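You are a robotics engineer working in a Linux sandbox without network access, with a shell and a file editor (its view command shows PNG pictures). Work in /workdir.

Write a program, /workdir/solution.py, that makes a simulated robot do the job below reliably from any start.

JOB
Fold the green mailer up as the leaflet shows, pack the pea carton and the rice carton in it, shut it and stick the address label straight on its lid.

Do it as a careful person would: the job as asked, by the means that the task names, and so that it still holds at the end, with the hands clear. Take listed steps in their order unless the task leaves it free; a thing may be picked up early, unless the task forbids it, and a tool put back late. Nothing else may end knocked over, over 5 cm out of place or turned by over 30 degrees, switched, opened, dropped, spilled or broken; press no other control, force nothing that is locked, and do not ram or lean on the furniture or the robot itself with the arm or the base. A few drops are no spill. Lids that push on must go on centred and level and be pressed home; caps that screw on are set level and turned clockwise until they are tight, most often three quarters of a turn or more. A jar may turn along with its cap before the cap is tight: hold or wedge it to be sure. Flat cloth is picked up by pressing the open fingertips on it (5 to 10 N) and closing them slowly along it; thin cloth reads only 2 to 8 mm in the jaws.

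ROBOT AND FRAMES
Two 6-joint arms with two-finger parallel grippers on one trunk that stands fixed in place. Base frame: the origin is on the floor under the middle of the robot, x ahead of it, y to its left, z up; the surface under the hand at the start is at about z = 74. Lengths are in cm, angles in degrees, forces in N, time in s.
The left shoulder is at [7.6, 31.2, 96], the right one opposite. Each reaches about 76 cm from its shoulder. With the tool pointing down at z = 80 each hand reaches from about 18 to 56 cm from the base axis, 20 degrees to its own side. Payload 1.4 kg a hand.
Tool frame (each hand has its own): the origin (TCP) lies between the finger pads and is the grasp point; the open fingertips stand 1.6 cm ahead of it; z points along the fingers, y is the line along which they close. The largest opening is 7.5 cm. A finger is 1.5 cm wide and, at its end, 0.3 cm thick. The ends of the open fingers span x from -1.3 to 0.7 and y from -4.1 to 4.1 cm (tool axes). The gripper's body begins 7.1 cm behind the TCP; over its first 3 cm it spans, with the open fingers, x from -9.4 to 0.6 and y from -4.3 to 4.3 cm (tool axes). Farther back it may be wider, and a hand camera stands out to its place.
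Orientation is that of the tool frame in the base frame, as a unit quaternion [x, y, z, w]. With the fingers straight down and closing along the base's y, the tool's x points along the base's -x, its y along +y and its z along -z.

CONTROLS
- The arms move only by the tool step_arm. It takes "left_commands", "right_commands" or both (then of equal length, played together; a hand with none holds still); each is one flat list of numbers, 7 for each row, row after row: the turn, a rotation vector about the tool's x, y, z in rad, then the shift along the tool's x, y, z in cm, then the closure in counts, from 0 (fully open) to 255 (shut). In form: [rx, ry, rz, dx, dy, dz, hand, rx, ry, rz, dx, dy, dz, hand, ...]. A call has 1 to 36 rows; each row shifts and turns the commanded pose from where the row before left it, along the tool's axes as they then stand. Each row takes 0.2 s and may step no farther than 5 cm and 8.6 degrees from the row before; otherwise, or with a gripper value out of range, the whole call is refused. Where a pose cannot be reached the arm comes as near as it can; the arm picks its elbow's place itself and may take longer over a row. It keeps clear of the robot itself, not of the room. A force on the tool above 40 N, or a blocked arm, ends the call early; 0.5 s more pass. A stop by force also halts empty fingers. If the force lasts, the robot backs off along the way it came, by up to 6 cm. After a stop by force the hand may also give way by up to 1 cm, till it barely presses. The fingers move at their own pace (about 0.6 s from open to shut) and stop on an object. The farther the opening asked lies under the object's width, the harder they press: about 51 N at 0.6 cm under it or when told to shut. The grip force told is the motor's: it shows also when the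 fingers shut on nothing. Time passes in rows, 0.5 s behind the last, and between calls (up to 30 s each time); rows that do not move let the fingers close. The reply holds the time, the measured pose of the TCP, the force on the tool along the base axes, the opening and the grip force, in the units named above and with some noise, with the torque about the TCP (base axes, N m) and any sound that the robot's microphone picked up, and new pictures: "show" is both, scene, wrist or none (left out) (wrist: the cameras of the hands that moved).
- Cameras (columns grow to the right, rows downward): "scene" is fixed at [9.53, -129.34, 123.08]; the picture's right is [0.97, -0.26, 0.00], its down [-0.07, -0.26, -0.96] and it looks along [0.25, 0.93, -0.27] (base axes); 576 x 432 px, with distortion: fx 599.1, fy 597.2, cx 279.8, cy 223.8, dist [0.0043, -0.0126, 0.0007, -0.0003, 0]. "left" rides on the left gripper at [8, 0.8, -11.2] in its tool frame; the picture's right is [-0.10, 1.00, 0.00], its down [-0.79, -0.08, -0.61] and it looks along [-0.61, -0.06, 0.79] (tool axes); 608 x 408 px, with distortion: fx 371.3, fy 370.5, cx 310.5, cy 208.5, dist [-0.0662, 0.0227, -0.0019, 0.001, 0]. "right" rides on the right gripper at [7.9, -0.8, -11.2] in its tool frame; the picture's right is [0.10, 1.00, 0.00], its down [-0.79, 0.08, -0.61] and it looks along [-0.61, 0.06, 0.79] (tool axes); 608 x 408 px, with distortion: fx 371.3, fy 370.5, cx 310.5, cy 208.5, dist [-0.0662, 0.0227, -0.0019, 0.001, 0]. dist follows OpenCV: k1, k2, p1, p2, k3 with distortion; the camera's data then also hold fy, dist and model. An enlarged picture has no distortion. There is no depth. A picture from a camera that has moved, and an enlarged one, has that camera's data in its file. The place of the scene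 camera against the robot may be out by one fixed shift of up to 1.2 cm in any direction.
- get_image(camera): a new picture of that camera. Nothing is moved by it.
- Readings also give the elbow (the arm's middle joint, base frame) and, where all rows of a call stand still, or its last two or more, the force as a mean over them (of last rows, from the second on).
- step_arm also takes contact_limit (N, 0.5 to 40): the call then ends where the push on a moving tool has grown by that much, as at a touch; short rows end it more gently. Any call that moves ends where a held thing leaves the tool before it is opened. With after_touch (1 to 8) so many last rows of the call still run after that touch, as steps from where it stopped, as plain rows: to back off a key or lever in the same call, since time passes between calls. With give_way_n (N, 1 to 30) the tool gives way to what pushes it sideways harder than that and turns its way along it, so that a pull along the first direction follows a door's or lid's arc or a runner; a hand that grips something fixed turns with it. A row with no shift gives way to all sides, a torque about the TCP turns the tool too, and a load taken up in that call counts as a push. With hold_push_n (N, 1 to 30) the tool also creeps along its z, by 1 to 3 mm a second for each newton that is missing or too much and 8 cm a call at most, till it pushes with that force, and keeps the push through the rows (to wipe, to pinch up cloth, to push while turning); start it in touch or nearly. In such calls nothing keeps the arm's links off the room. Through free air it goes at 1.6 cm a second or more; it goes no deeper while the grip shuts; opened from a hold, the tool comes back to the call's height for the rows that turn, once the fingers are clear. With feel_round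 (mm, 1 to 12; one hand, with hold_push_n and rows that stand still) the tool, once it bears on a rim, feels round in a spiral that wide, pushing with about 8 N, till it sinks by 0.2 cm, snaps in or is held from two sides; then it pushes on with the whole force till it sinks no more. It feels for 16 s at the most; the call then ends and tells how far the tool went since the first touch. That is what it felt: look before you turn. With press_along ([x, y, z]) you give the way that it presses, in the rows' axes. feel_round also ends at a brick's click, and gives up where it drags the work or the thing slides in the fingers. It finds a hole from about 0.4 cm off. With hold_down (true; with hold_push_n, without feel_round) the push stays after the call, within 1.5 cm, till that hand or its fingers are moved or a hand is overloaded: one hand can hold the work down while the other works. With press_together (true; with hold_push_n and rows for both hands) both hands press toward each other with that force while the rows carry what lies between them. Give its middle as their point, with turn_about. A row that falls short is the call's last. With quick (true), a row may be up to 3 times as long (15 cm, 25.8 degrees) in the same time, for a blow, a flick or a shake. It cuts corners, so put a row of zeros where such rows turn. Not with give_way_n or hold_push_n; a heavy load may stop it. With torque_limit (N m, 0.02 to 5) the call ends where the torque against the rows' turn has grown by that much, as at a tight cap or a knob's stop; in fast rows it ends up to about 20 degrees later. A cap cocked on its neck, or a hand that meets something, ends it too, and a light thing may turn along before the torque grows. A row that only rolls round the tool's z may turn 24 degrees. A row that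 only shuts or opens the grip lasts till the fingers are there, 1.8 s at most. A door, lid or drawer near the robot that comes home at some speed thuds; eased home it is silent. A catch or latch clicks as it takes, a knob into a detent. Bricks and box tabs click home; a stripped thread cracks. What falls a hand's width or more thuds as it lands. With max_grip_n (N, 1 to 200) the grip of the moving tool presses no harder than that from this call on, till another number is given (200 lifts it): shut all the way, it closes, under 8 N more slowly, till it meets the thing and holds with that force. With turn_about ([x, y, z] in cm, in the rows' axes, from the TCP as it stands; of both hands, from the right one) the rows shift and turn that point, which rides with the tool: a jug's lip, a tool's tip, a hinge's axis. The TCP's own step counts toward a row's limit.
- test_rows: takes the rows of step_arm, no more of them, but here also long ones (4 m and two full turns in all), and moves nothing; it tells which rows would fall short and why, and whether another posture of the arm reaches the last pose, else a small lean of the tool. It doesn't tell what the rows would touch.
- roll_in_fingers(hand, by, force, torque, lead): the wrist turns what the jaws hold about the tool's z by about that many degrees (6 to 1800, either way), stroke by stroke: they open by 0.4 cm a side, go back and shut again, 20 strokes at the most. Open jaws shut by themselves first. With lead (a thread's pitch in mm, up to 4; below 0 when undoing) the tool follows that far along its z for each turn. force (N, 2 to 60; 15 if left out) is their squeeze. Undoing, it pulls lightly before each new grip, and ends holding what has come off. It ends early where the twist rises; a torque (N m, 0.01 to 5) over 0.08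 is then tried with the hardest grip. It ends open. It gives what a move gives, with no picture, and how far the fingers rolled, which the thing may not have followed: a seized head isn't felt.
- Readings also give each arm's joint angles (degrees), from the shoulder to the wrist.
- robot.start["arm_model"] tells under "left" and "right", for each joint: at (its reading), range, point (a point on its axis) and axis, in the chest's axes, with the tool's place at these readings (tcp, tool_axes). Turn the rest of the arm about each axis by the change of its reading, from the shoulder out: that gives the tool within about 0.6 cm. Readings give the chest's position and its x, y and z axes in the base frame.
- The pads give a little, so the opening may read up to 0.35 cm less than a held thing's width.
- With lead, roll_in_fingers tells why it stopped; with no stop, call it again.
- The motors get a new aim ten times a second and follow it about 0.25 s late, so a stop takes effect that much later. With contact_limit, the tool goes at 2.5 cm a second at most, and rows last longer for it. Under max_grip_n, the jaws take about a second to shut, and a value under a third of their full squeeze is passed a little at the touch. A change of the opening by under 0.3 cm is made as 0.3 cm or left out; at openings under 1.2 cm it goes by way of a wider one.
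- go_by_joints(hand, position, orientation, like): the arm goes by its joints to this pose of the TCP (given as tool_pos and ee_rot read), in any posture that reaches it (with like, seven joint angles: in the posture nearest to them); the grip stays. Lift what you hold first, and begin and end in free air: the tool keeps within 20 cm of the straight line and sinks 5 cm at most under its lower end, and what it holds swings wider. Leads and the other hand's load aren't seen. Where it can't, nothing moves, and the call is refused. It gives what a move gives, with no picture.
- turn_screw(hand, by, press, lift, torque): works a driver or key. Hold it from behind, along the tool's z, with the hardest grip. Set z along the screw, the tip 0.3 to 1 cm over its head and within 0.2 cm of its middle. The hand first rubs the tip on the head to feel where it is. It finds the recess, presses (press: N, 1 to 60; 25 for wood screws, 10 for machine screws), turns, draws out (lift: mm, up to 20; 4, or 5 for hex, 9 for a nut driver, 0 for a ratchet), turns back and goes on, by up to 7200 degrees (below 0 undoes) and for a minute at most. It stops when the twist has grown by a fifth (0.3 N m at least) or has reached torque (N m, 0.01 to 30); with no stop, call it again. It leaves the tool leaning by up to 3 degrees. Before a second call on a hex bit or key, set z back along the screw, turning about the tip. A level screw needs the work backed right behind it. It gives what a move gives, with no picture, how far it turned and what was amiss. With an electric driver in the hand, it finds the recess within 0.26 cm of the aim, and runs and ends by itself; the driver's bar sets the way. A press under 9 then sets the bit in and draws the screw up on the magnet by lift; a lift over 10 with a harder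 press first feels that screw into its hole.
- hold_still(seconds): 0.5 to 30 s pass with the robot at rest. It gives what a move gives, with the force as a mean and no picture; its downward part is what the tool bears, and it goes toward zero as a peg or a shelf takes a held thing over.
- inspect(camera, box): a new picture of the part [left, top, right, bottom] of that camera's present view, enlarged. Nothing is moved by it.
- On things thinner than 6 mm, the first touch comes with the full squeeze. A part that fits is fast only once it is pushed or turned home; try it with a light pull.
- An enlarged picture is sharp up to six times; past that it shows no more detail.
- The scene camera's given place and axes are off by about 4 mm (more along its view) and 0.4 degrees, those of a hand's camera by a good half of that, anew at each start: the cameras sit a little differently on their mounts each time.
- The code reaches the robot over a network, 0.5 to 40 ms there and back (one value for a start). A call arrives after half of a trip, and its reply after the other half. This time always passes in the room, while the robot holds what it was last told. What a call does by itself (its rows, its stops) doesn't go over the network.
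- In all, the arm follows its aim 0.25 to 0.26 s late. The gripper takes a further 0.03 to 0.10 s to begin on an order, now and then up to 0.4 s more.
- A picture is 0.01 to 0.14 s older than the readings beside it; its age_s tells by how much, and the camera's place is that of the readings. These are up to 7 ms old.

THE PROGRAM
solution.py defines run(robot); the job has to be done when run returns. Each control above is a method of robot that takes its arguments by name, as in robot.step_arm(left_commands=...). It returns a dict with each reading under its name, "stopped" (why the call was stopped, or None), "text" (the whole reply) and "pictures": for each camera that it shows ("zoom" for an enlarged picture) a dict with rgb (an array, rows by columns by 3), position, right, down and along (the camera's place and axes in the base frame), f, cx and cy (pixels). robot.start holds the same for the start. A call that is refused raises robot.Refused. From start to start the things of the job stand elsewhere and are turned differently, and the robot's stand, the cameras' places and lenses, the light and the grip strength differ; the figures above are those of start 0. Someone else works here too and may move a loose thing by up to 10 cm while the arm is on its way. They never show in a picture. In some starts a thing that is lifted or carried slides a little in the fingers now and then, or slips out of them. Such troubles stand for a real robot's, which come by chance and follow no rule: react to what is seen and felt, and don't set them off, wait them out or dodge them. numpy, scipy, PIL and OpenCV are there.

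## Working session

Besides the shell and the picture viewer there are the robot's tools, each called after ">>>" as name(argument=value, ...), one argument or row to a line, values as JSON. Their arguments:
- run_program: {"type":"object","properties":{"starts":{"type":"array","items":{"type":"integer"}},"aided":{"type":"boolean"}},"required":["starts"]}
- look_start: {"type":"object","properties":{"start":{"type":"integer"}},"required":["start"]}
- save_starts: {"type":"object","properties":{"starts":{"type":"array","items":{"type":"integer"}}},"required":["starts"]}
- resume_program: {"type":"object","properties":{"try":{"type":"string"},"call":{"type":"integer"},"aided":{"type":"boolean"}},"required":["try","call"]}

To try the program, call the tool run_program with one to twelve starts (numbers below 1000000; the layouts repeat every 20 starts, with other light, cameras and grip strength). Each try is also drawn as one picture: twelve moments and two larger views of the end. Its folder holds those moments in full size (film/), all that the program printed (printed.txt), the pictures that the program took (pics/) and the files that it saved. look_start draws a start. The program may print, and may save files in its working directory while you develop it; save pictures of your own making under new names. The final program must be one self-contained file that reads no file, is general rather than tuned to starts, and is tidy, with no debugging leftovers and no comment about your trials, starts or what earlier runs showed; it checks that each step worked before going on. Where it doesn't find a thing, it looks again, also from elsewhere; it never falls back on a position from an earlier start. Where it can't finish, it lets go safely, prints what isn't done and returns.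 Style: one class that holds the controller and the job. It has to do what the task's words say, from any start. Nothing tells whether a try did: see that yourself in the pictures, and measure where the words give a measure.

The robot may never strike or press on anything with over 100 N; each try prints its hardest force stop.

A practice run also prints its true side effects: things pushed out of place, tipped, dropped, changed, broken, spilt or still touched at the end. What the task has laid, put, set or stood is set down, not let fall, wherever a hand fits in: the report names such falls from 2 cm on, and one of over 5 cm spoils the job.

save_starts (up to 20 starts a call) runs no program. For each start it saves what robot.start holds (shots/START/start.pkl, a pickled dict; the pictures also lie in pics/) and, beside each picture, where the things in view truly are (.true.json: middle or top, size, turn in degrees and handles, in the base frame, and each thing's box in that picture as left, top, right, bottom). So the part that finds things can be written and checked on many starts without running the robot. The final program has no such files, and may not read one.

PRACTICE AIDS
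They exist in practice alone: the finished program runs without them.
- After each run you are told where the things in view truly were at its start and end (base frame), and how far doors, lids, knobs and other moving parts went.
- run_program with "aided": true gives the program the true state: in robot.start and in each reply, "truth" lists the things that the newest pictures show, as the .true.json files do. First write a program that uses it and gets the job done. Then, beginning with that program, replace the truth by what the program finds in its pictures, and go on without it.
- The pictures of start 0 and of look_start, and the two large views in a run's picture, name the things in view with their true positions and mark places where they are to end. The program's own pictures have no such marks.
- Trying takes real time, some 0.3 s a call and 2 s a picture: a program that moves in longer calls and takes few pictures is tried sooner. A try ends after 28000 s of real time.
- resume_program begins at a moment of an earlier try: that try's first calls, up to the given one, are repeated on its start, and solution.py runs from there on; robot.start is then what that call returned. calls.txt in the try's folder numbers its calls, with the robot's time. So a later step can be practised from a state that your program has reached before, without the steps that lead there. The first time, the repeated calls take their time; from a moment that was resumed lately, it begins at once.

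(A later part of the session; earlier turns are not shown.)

View /workdir/runs/092_start102/sheet0.jpg

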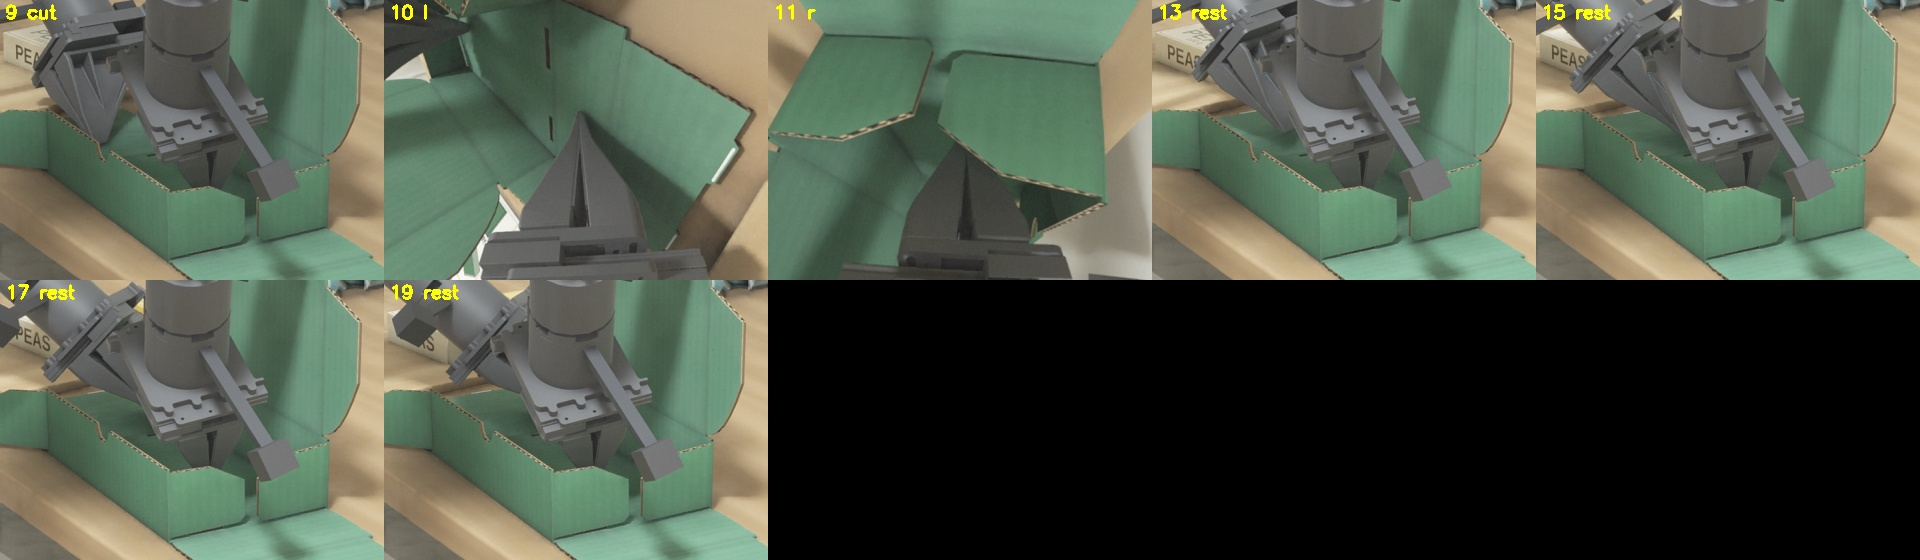

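```bash
cd /workdir; wc src/*.py; cat src/a_head.py src/b_ctrl.py
```

```text
  185  1072  7362 src/a_head.py
  264  1594 14844 src/b_ctrl.py
  358  2572 21692 src/c_vis.py
  449  3272 26538 src/d_fold.py
  380  2655 22368 src/e_pack.py
    2     3    43 src/z_run.py
 1638 11168 92847 total
"""Fold the green mailer up, pack the two cartons in it, shut it and stick the label on its lid.

Lengths are in cm, angles in degrees and forces in N. Most moves are given in the mailer's frame:
the origin lies on the table under the middle of its base, u points to the lid and v to the left.
They are written for the right hand and are mirrored for the left one.
"""
import re

import cv2
import numpy as np
from scipy.spatial.transform import Rotation

HANDS = ('left', 'right')
TABLE = 74.0
MIRROR = np.diag([1.0, -1.0, 1.0])

# The six joints: stiffness in N m/rad, the friction and the sag that a command has to lead by,
# and the most that they may turn in a row without making the arm ring.
JOINTS = [0, 1, 3, 4, 5, 6]
STIFFNESS = np.array([70, 75, 80, 11, 11, 10.0])
FRICTION = np.radians([0.21, 0.6, 0.5, 0.32, 0.38, 0.32])
SAG = np.radians([0, 0.05, -0.22, 0, 0, 0])
PACE = np.radians([8, 8, 9, 13, 13, 15])

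# The calibration: for each arm six joint zeros, its camera's mount and the tool's shift in the home
# posture; then the scene camera's pose. These are their spreads before anything is seen.
HOME = np.radians([0, 28, 82, 70, 90, 0])
SLOT = {'left': 0, 'right': 15, 'scene': 30}
SPREAD = np.array(2 * [0.6, 0.7, 0.8, 3, 1.8, 3, 0.2, 0.2, 0.2, 0.25, 0.25, 0.25, 0.15, 0.15, 0.15]
                  + [0.8, 0.8, 0.8, 0.4, 0.4, 0.4])

CARD_COLOUR = np.array([79.0, 117.0, 89.0])
CARTON = (9.5, 5.4, 2.8)
BOARD = (32.0, 17.0)
FEEDER_TOP = 8.4
LID_TOP = 5.6


def vec(*values):
    return np.array(values, float)


def sind(angle):
    return np.sin(np.radians(angle))


def cosd(angle):
    return np.cos(np.radians(angle))


def turn(axis, angle):
    """Matrix of a turn about a unit axis."""
    x, y, z = axis
    cross = np.array([[0, -z, y], [z, 0, -x], [-y, x, 0]], float)
    return np.eye(3) + sind(angle) * cross + (1 - cosd(angle)) * cross @ cross


def rx(angle):
    return turn((1, 0, 0), angle)


def ry(angle):
    return turn((0, 1, 0), angle)


def rz(angle):
    return turn((0, 0, 1), angle)


def spin(degrees):
    """Matrix of a rotation vector in degrees."""
    size = np.linalg.norm(degrees)
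    return turn(degrees / size, size) if size > 1e-9 else np.eye(3)


def rotvec(matrix):
    """Rotation vector of a matrix, in radians."""
    sine = vec(matrix[2, 1] - matrix[1, 2], matrix[0, 2] - matrix[2, 0], matrix[1, 0] - matrix[0, 1]) / 2
    size = np.linalg.norm(sine)
    if size < 1e-4:
        return Rotation.from_matrix(matrix).as_rotvec()
    return sine * np.arctan2(size, (np.trace(matrix) - 1) / 2) / size


def lean(forward=0.0, inward=0.0, yaw=0.0):
    """A hand that points down, turned by yaw (0: it closes along v), then tilted in and forward."""
    return ry(-forward) @ rx(inward) @ rz(yaw) @ np.diag([-1.0, 1.0, -1.0])


def via(point, axes, width=0.0, finger=0, rows=1, force=(0, 0, 0), tip=1.6):
    """A waypoint for the middle of the fingertips, or for the pad of the finger at tool y = +-1."""
    return dict(point=vec(*point), axes=axes, width=width, rows=rows, force=vec(*force),
                offset=vec(0, finger * width / 2, tip))


def face(outline):
    """The corners of a flat outline, points along its rim and the rim's direction at each."""
    corners = np.array([(u, v, 0) for u, v in outline], float)
    if np.cross(corners, np.roll(corners, -1, 0)).sum() < 0:
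        corners = corners[::-1]
    points, along = [], []
    for a, b in zip(corners, np.roll(corners, -1, 0)):
        length = np.linalg.norm(b - a)
        count = max(1, round(length / 0.7))
        points += [a + (b - a) * (i + 0.5) / count for i in range(count)]
        along += [(b - a) / length] * count
    return corners, np.array(points), np.array(along)


def rectangle(u0, u1, v0, v1):
    return [(u0, v0), (u1, v0), (u1, v1), (u0, v1)]


def blank():
    """The mailer's panels, lying flat: name -> (parent, point on the crease, its axis, face)."""
    def both_halves(half):
        return face(half + [(u, -v) for u, v in half[::-1]])

    panels = {
        'base': (None, vec(6.15, 0, 0), (0, 1, 0), face(rectangle(-6.15, 6.15, -10.3, 10.3))),
        'front': ('base', vec(-6.15, 0, 0), (0, 1, 0),
                  both_halves([(-10.45, 0.4), (-10.8, 0.9), (-11.48, 1.15), (-11.48, 10), (-6.15, 10)])),
        'back': ('base', vec(6.15, 0, 0), (0, -1, 0), face(rectangle(6.15, 11.5, -10, 10))),
        'lid': ('back', vec(11.5, 0, 0), (0, -1, 0), face(rectangle(11.5, 23.5, -9.3, 9.3))),
        'flap': ('lid', vec(23.5, 0, 0), (0, -1, 0),
                 both_halves([(28.15, 6.65), (27.42, 8.2), (26.1, 8.75), (23.5, 8.78)]))}
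    ear = [(6.45, 10), (11.26, 10), (11.05, 13.3), (9.7, 15.78), (6.5, 15.79)]
    wing = [(11.82, 9.3), (22.8, 9.3), (21.26, 13.6), (16.76, 13.6), (14.15, 12.27), (12.36, 10.73)]
    for side, sign in (('left ', 1), ('right ', -1)):
        for name, parent, crease, outline in (
                ('back ear', 'back', 10, ear),
                ('front ear', 'front', 10, [(-u, v) for u, v in ear]),
                ('wall', 'base', 10.3, rectangle(-6.2, 6.2, 10.3, 15.7)),
                ('top', side + 'wall', 15.7, rectangle(-5.87, 5.87, 15.7, 16.3)),
                ('inner', side + 'top', 16.3, [(-5.86, 16.3), (5.86, 16.3), (5.58, 21.5), (-5.58, 21.5)]),
                ('wing', 'lid', 9.3, wing)):
            panels[side + name] = (parent, vec(0, sign * crease, 0), (sign, 0, 0),
                                   face([(u, sign * v) for u, v in outline]))
    return panels


PANELS = blank()
CARTON_FACES = [(axes, offset, face(rectangle(-a / 2, a / 2, -b / 2, b / 2))) for axes, offset, a, b in (
    (np.eye(3), vec(0, 0, CARTON[2] / 2), CARTON[0], CARTON[1]),
    (rx(90), vec(0, CARTON[1] / 2, 0), CARTON[0], CARTON[2]),
    (rx(90), vec(0, -CARTON[1] / 2, 0), CARTON[0], CARTON[2]),
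    (ry(90), vec(CARTON[0] / 2, 0, 0), CARTON[2], CARTON[1]),
    (ry(90), vec(-CARTON[0] / 2, 0, 0), CARTON[2], CARTON[1]))]
CONTENTS_FACE = face(rectangle(-5.2, 5.4, -7.8, 7.8))
# The label's origin is the middle of the line where its loose end bends.
LABEL_FACE = face(rectangle(0, 6.15, -5, 5))
LABEL_END = face(rectangle(-3.05, 0, -5, 5))

# A twist about this axis of the label peels it off the feeder.
TWIST_AXIS = vec(0.63, 0.454, -0.63)

# Where a hand waits: with its camera over the mailer, or out of the other hand's way.
PARK = via((-3, -19, 19), lean(8, 5, 80), 7.5)
ASIDE = via((-4, -25, 17), lean(10, 16, 75), 7.5)


class MailerJob:
    """The controller of both arms, the vision and the steps of the job."""

    def __init__(self, robot):
        self.robot = robot
        self.reading = robot.start
        self.chain = {hand: self.read_chain(hand) for hand in HANDS}
        self.calibration = np.zeros(len(SPREAD))
        self.covariance = np.diag(SPREAD ** 2)
        self.gain = {camera: np.ones(3) for camera in SLOT}
        self.scene = robot.start['pictures']['scene']
        self.mailer = dict(x=42.0, y=0.0, z=0.15, yaw=0.0)
        self.loose = {}
        self.found = {}
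        self.edge = None
        self.carrying = None
        self.heard = ''
        self.work, self.other = 'right', 'left'
        self.set_frame(self.mailer)
        self.aim, self.sent, self.joints, self.lead, self.friction, self.last = {}, {}, {}, {}, {}, {}
        self.unsure = set()
        for hand in HANDS:
            self.restart(hand)

    # ------------------------------------------------------------------ kinematics

    def read_chain(self, hand):
        model, chest = self.robot.start['arm_model'][hand], vec(*self.robot.start['chest position'])
        axes = np.array(model['axis'], float)[JOINTS]
        return dict(at=np.radians(model['at'])[JOINTS], range=np.radians(model['range'])[JOINTS],
                    points=np.array(model['point'])[JOINTS] + chest, tcp=chest + model['tcp'],
                    axes=axes / np.linalg.norm(axes, axis=1)[:, None],
                    tool=Rotation.from_matrix(np.array(model['tool_axes']).T).as_matrix())

    def forward(self, hand, joints):
        """The tool's place and axes, and a point and the axis of each joint."""
        chain = self.chain[hand]
        turned, shift, points, axes = np.eye(3), np.zeros(3), [], []
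        for point, axis, angle in zip(chain['points'], chain['axes'], np.degrees(joints - chain['at'])):
            points.append(turned @ point + shift)
            axes.append(turned @ axis)
            step = turn(axis, angle)
            shift = shift + turned @ (point - step @ point)
            turned = turned @ step
        return turned @ chain['tcp'] + shift, turned @ chain['tool'], np.array(points), np.array(axes)

    def inverse(self, hand, place, tool, joints, lead=0.0):
        """Joints that come nearest to a pose, and how far short they fall in cm and in degrees."""
        limits = self.chain[hand]['range'] + (self.zeros(hand) - lead)[:, None]
        low = limits[:, 0] + np.radians([3, 3, 26, 2.5, 3, 3])
        high = limits[:, 1] - np.radians([3, 3, 3, 2.5, 3, 3])
        joints, place = np.clip(joints, low, high), place - self.shift(hand)
        for _ in range(30):
            at, axes, points, joint_axes = self.forward(hand, joints)
            error = np.r_[place - at, 6 * rotvec(tool @ axes.T)]
            jacobian = np.vstack([np.cross(joint_axes, at - points).T, 6 * joint_axes.T])
            damping = (0.2 + 12 * min(np.linalg.norm(error), 1)) * np.eye(6)
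            for _ in range(2):
                step = np.linalg.solve(jacobian.T @ jacobian + damping, jacobian.T @ error)
                blocked = ((joints <= low) & (step < 0)) | ((joints >= high) & (step > 0))
                if not blocked.any():
                    break
                jacobian[:, blocked] = 0
            size = np.abs(step).max()
            joints = np.clip(joints + step * 0.3 / max(size, 0.3), low, high)
            if size < 2e-3:
                break
        return joints, np.linalg.norm(error[:3]), np.degrees(np.linalg.norm(error[3:]) / 6)

    def shortfall(self, hand, waypoint):
        """How badly the arm misses a waypoint, and the joints that it would take."""
        goal = self.in_base(hand, waypoint)
        way = goal['place'] - self.chain[hand]['points'][0]
        joints = np.r_[np.arctan2(way[1], way[0]) * self.chain[hand]['axes'][0][2], HOME[1:]]
        for _ in range(4):
            joints, cm, degrees = self.inverse(hand, goal['place'], goal['axes'], joints)
        return cm + degrees / 3, joints

    def zeros(self, hand):
        return np.radians(self.calibration[SLOT[hand]:SLOT[hand] + 6])

    def shift(self, hand):
        """What has to be added to the tool's place that the true joints give."""
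        drift = self.forward(hand, HOME + self.zeros(hand))[0] - self.forward(hand, HOME)[0]
        return self.calibration[SLOT[hand] + 12:SLOT[hand] + 15] - drift

    def slopes(self, hand, joints):
        """How the tool shifts, in cm, and turns for a degree at each joint."""
        tcp, _, points, axes = self.forward(hand, joints + self.zeros(hand))
        return np.vstack([np.radians(np.cross(axes, tcp - points)).T, axes.T])

    def read_joints(self, hand):
        return np.radians(self.reading[hand + '_joint angles'])[JOINTS]

    def read_pose(self, hand):
        return vec(*self.reading[hand + '_tool_pos']), Rotation.from_quat(self.reading[hand + '_ee_rot']).as_matrix()

    def pose(self, hand):
        """Where the tool truly is: its reading, corrected by the calibration."""
        place, axes = self.read_pose(hand)
        read = self.forward(hand, self.read_joints(hand))
        true = self.forward(hand, self.read_joints(hand) + self.zeros(hand))
        return place + true[0] - read[0] + self.shift(hand), true[1] @ read[1].T @ axes

    # ------------------------------------------------------------------ motion

    def set_frame(self, thing, z=0.0):
        self.origin, self.axes = vec(thing['x'], thing['y'], TABLE + z), rz(thing['yaw'])

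    def use(self, hand):
        self.work, self.other = hand, HANDS[hand == 'left']

    def in_base(self, hand, waypoint):
        if 'place' in waypoint:
            return waypoint
        side = MIRROR if hand == 'left' else np.eye(3)
        axes, offset = self.axes @ side @ waypoint['axes'] @ side, side @ waypoint['offset']
        return dict(waypoint, axes=axes, offset=offset, force=self.axes @ side @ waypoint['force'],
                    place=self.origin + self.axes @ side @ waypoint['point'] - axes @ offset)

    def local(self, hand, point):
        """A point of the base frame in the terms of this hand's waypoints."""
        return (MIRROR if hand == 'left' else np.eye(3)) @ self.axes.T @ (point - self.origin)

    def tip(self, hand=None):
        """Where the point of the hand is that its last waypoint was given for."""
        hand = hand or self.work
        place, axes = self.pose(hand)
        return self.local(hand, place + axes @ self.aim[hand]['offset'])

    def width(self, hand=None):
        return self.reading[(hand or self.work) + '_width']

    def restart(self, hand, sent=None):
        """Plan on from where the hand stands."""
        place, axes = self.pose(hand)
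        before = self.aim.get(hand, dict(width=self.width(hand), offset=vec(0, 0, 1.6)))
        self.aim[hand] = dict(before, place=place, axes=axes, force=np.zeros(3), rows=1)
        self.sent[hand] = sent or self.read_pose(hand)
        self.joints[hand] = self.last[hand] = self.read_joints(hand) + self.zeros(hand)
        self.lead[hand], self.friction[hand] = np.zeros(6), np.zeros(6)
        self.unsure.add(hand)

    def command(self, hand, goal):
        """The pose to ask for so that the soft arm comes to the goal and pushes with its force."""
        joints = self.inverse(hand, goal['place'], goal['axes'], self.joints[hand], self.lead[hand])[0]
        place, axes, points, joint_axes = self.forward(hand, joints)
        levers = np.cross(joint_axes, place + axes @ goal['offset'] - points)
        spring = levers @ goal['force'] / 100 / STIFFNESS
        spring /= max(1, np.linalg.norm(spring @ levers) / 8.5, np.linalg.norm(spring @ joint_axes) / 0.26)
        self.friction[hand] = np.clip(self.friction[hand] + (joints + spring - self.last[hand]) / 0.007, -1, 1)
        self.joints[hand], self.last[hand] = joints, joints + spring
        self.lead[hand] = spring + self.friction[hand] * FRICTION + SAG
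        return self.forward(hand, joints + self.lead[hand] - self.zeros(hand))[:2]

    def plan(self, ways):
        """Rows for each hand, and the waypoint that each row leads to."""
        rows, leads_to = {hand: [] for hand in ways}, []
        for index in range(max(len(way) for way in ways.values())):
            count, legs = 1, {}
            for hand, way in ways.items():
                start, end = self.aim[hand], way[min(index, len(way) - 1)]
                twist = np.degrees(rotvec(start['axes'].T @ end['axes']))
                legs[hand], self.aim[hand] = (start, end, twist), end
                shift = end['place'] - start['place']
                lands = (end['place'] + end['axes'] @ end['offset'])[2] < TABLE + 1.3
                count = int(np.ceil(max(count, end['rows'] if index < len(way) else 1, np.linalg.norm(twist) / 7,
                                        np.linalg.norm(shift) / 3, -shift[2] * lands / 0.7,
                                        np.linalg.norm(end['force'] - start['force']) / 5)))
            for part in np.arange(1, count + 1) / count:
                steps, before = {}, dict(self.last)
                for hand, (start, end, twist) in legs.items():
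                    goal = {key: start[key] + part * (end[key] - start[key])
                            for key in ('place', 'width', 'offset', 'force')}
                    place, axes = self.command(hand, dict(goal, axes=start['axes'] @ spin(part * twist)))
                    steps[hand] = (place - self.sent[hand][0], rotvec(self.sent[hand][1].T @ axes),
                                   round(255 * (1 - np.clip(goal['width'], 0, 7.5) / 7.5)))
                split = 1 + int(max(max(np.linalg.norm(shift) / 4.8, np.linalg.norm(twist) / 0.145,
                                        (np.abs(self.last[hand] - before[hand]) / PACE).max())
                                    for hand, (shift, twist, _) in steps.items()))
                leads_to += [index] * split
                for hand, (shift, twist, closure) in steps.items():
                    for _ in range(split):
                        place, axes = self.sent[hand]
                        rows[hand].append([*twist / split, *axes.T @ shift / split, closure])
                        self.sent[hand] = place + shift / split, axes @ spin(np.degrees(twist / split))
        return rows, leads_to

    def move(self, work=(), other=(), grip=None, resumed=0, **named):
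        """Take the hands through their waypoints together.

        After a jolt a hand that holds the work presses again, a little less, and the move goes on more
        slowly. Raises RuntimeError where that doesn't help.
        """
        named = {**named, **{hand: way for hand, way in ((self.work, work), (self.other, other)) if way}}
        ways = {hand: [self.in_base(hand, point) for point in way] for hand, way in named.items()}
        rows, leads_to = self.plan(ways)
        for first in range(0, len(leads_to), 36):
            order = {hand + '_commands': np.ravel(rows[hand][first:first + 36]).tolist() for hand in ways}
            self.reading = self.robot.step_arm(show='none', **order, **({'max_grip_n': grip} if grip else {}))
            self.heard += self.reading['text']
            stopped = self.reading['stopped']
            short = re.search(r'out of reach.*?row (\d+)', self.reading['text'])
            if not stopped and not short:
                continue
            holding = {hand: self.aim[hand] for hand in HANDS if hand not in ways}
            row = short if not stopped else re.search(r'row (\d+)', stopped)
            row = min(first + (int(row.group(1)) - 1 if row else 0), len(leads_to) - 1)
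            for hand in ways:
                self.restart(hand)
                self.aim[hand]['width'] = 7.5 * (1 - rows[hand][row][6] / 255)
            for hand in holding if stopped else ():
                self.restart(hand)
            if resumed > 2 or stopped and ('blocked' in stopped or 'left the tool' in stopped and self.carrying):
                raise RuntimeError(stopped or 'a pose is out of reach')
            for hand, aim in holding.items():
                if stopped and aim['force'].any():
                    self.move(resumed=resumed + 1, **{hand: [dict(aim, rows=5, force=0.85 * aim['force'])]})
            index = leads_to[row] + (not stopped)
            if index <= leads_to[-1]:
                rest = {hand: way[min(index, len(way) - 1):] for hand, way in ways.items()}
                self.move(grip=grip, resumed=resumed + 1,
                          **{hand: [dict(way[0], rows=way[0]['rows'] + 2)] + way[1:] for hand, way in rest.items()})
            return

    def is_free(self, hand, way):
        """Whether the robot finds that the arm can pass the waypoints without meeting itself."""
        rows, (place, axes) = [], self.sent[hand]
        for goal in (self.in_base(hand, point) for point in way):
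            rows += [*rotvec(axes.T @ goal['axes']), *axes.T @ (goal['place'] - place), 0]
            place, axes = goal['place'], goal['axes']
        return 'would meet' not in self.robot.test_rows(**{hand + '_commands': [float(x) for x in rows]})['text']

    def both(self, way):
        self.move(left=way, right=way)

    def wait(self, seconds):
        self.reading = self.robot.hold_still(seconds=seconds)

    def resync(self):
        """In free air, give each hand whose commanded pose is in doubt an absolute one."""
        for hand in sorted(self.unsure):
            place, axes = self.read_pose(hand)
            place = place + vec(0, 0, 0.5)
            try:
                self.reading = self.robot.go_by_joints(
                    hand=hand, position=place.tolist(), like=list(self.reading[hand + '_joint angles']),
                    orientation=Rotation.from_matrix(axes).as_quat().tolist())
            except self.robot.Refused:
                continue
            self.restart(hand, (place, axes))
            self.unsure.discard(hand)

    def rise(self, hand, height=14.0, back=0.0, width=None):
        """Waypoints that take the push off a hand, draw it back along its fingers and lift it."""
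        place, axes = self.pose(hand)
        here = dict(self.aim[hand], place=place, axes=axes, force=np.zeros(3), rows=3)
        here['width'] = here['width'] if width is None else width
        place = place - back * axes[:, 2] + vec(0, 0, 1.5)
        high = vec(place[0], place[1], max(place[2], TABLE + height))
        return [here, dict(here, place=place, rows=2), dict(here, place=high, rows=1)]

    def park(self):
        """Take both hands up beside the mailer, from where their cameras see it."""
        x, y, yaw = (self.mailer[key] for key in ('x', 'y', 'yaw'))
        self.set_frame(dict(x=np.clip(x, 36, 44), y=np.clip(y, -12, 12), yaw=np.clip(yaw, -8, 8)))
        self.both([PARK])
        self.resync()
        self.set_frame(self.mailer)

    def retreat(self):
        """Let go of whatever is pinched and get clear of the work."""
        for _ in range(2):
            try:
                self.move(grip=200, **{hand: self.rise(hand, 19, 4, min(7.5, self.width(hand) + 1.5))
                                       for hand in HANDS})
                self.carrying = None
                return self.park()
            except (RuntimeError, self.robot.Refused):
                for hand in HANDS:
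                    self.restart(hand)

    def press(self, hand, point, axes, force, above=9.0):
        """Come down on a point with shut fingers and keep pushing on it."""
        point = vec(*point)
        self.move(**{hand: [via(point + (0, 0, above), axes), via(point + (0, 0, 2), axes)]})
        self.move(**{hand: [via(point, axes, rows=3), via(point, axes, rows=5, force=(0, 0, -force))]})
```

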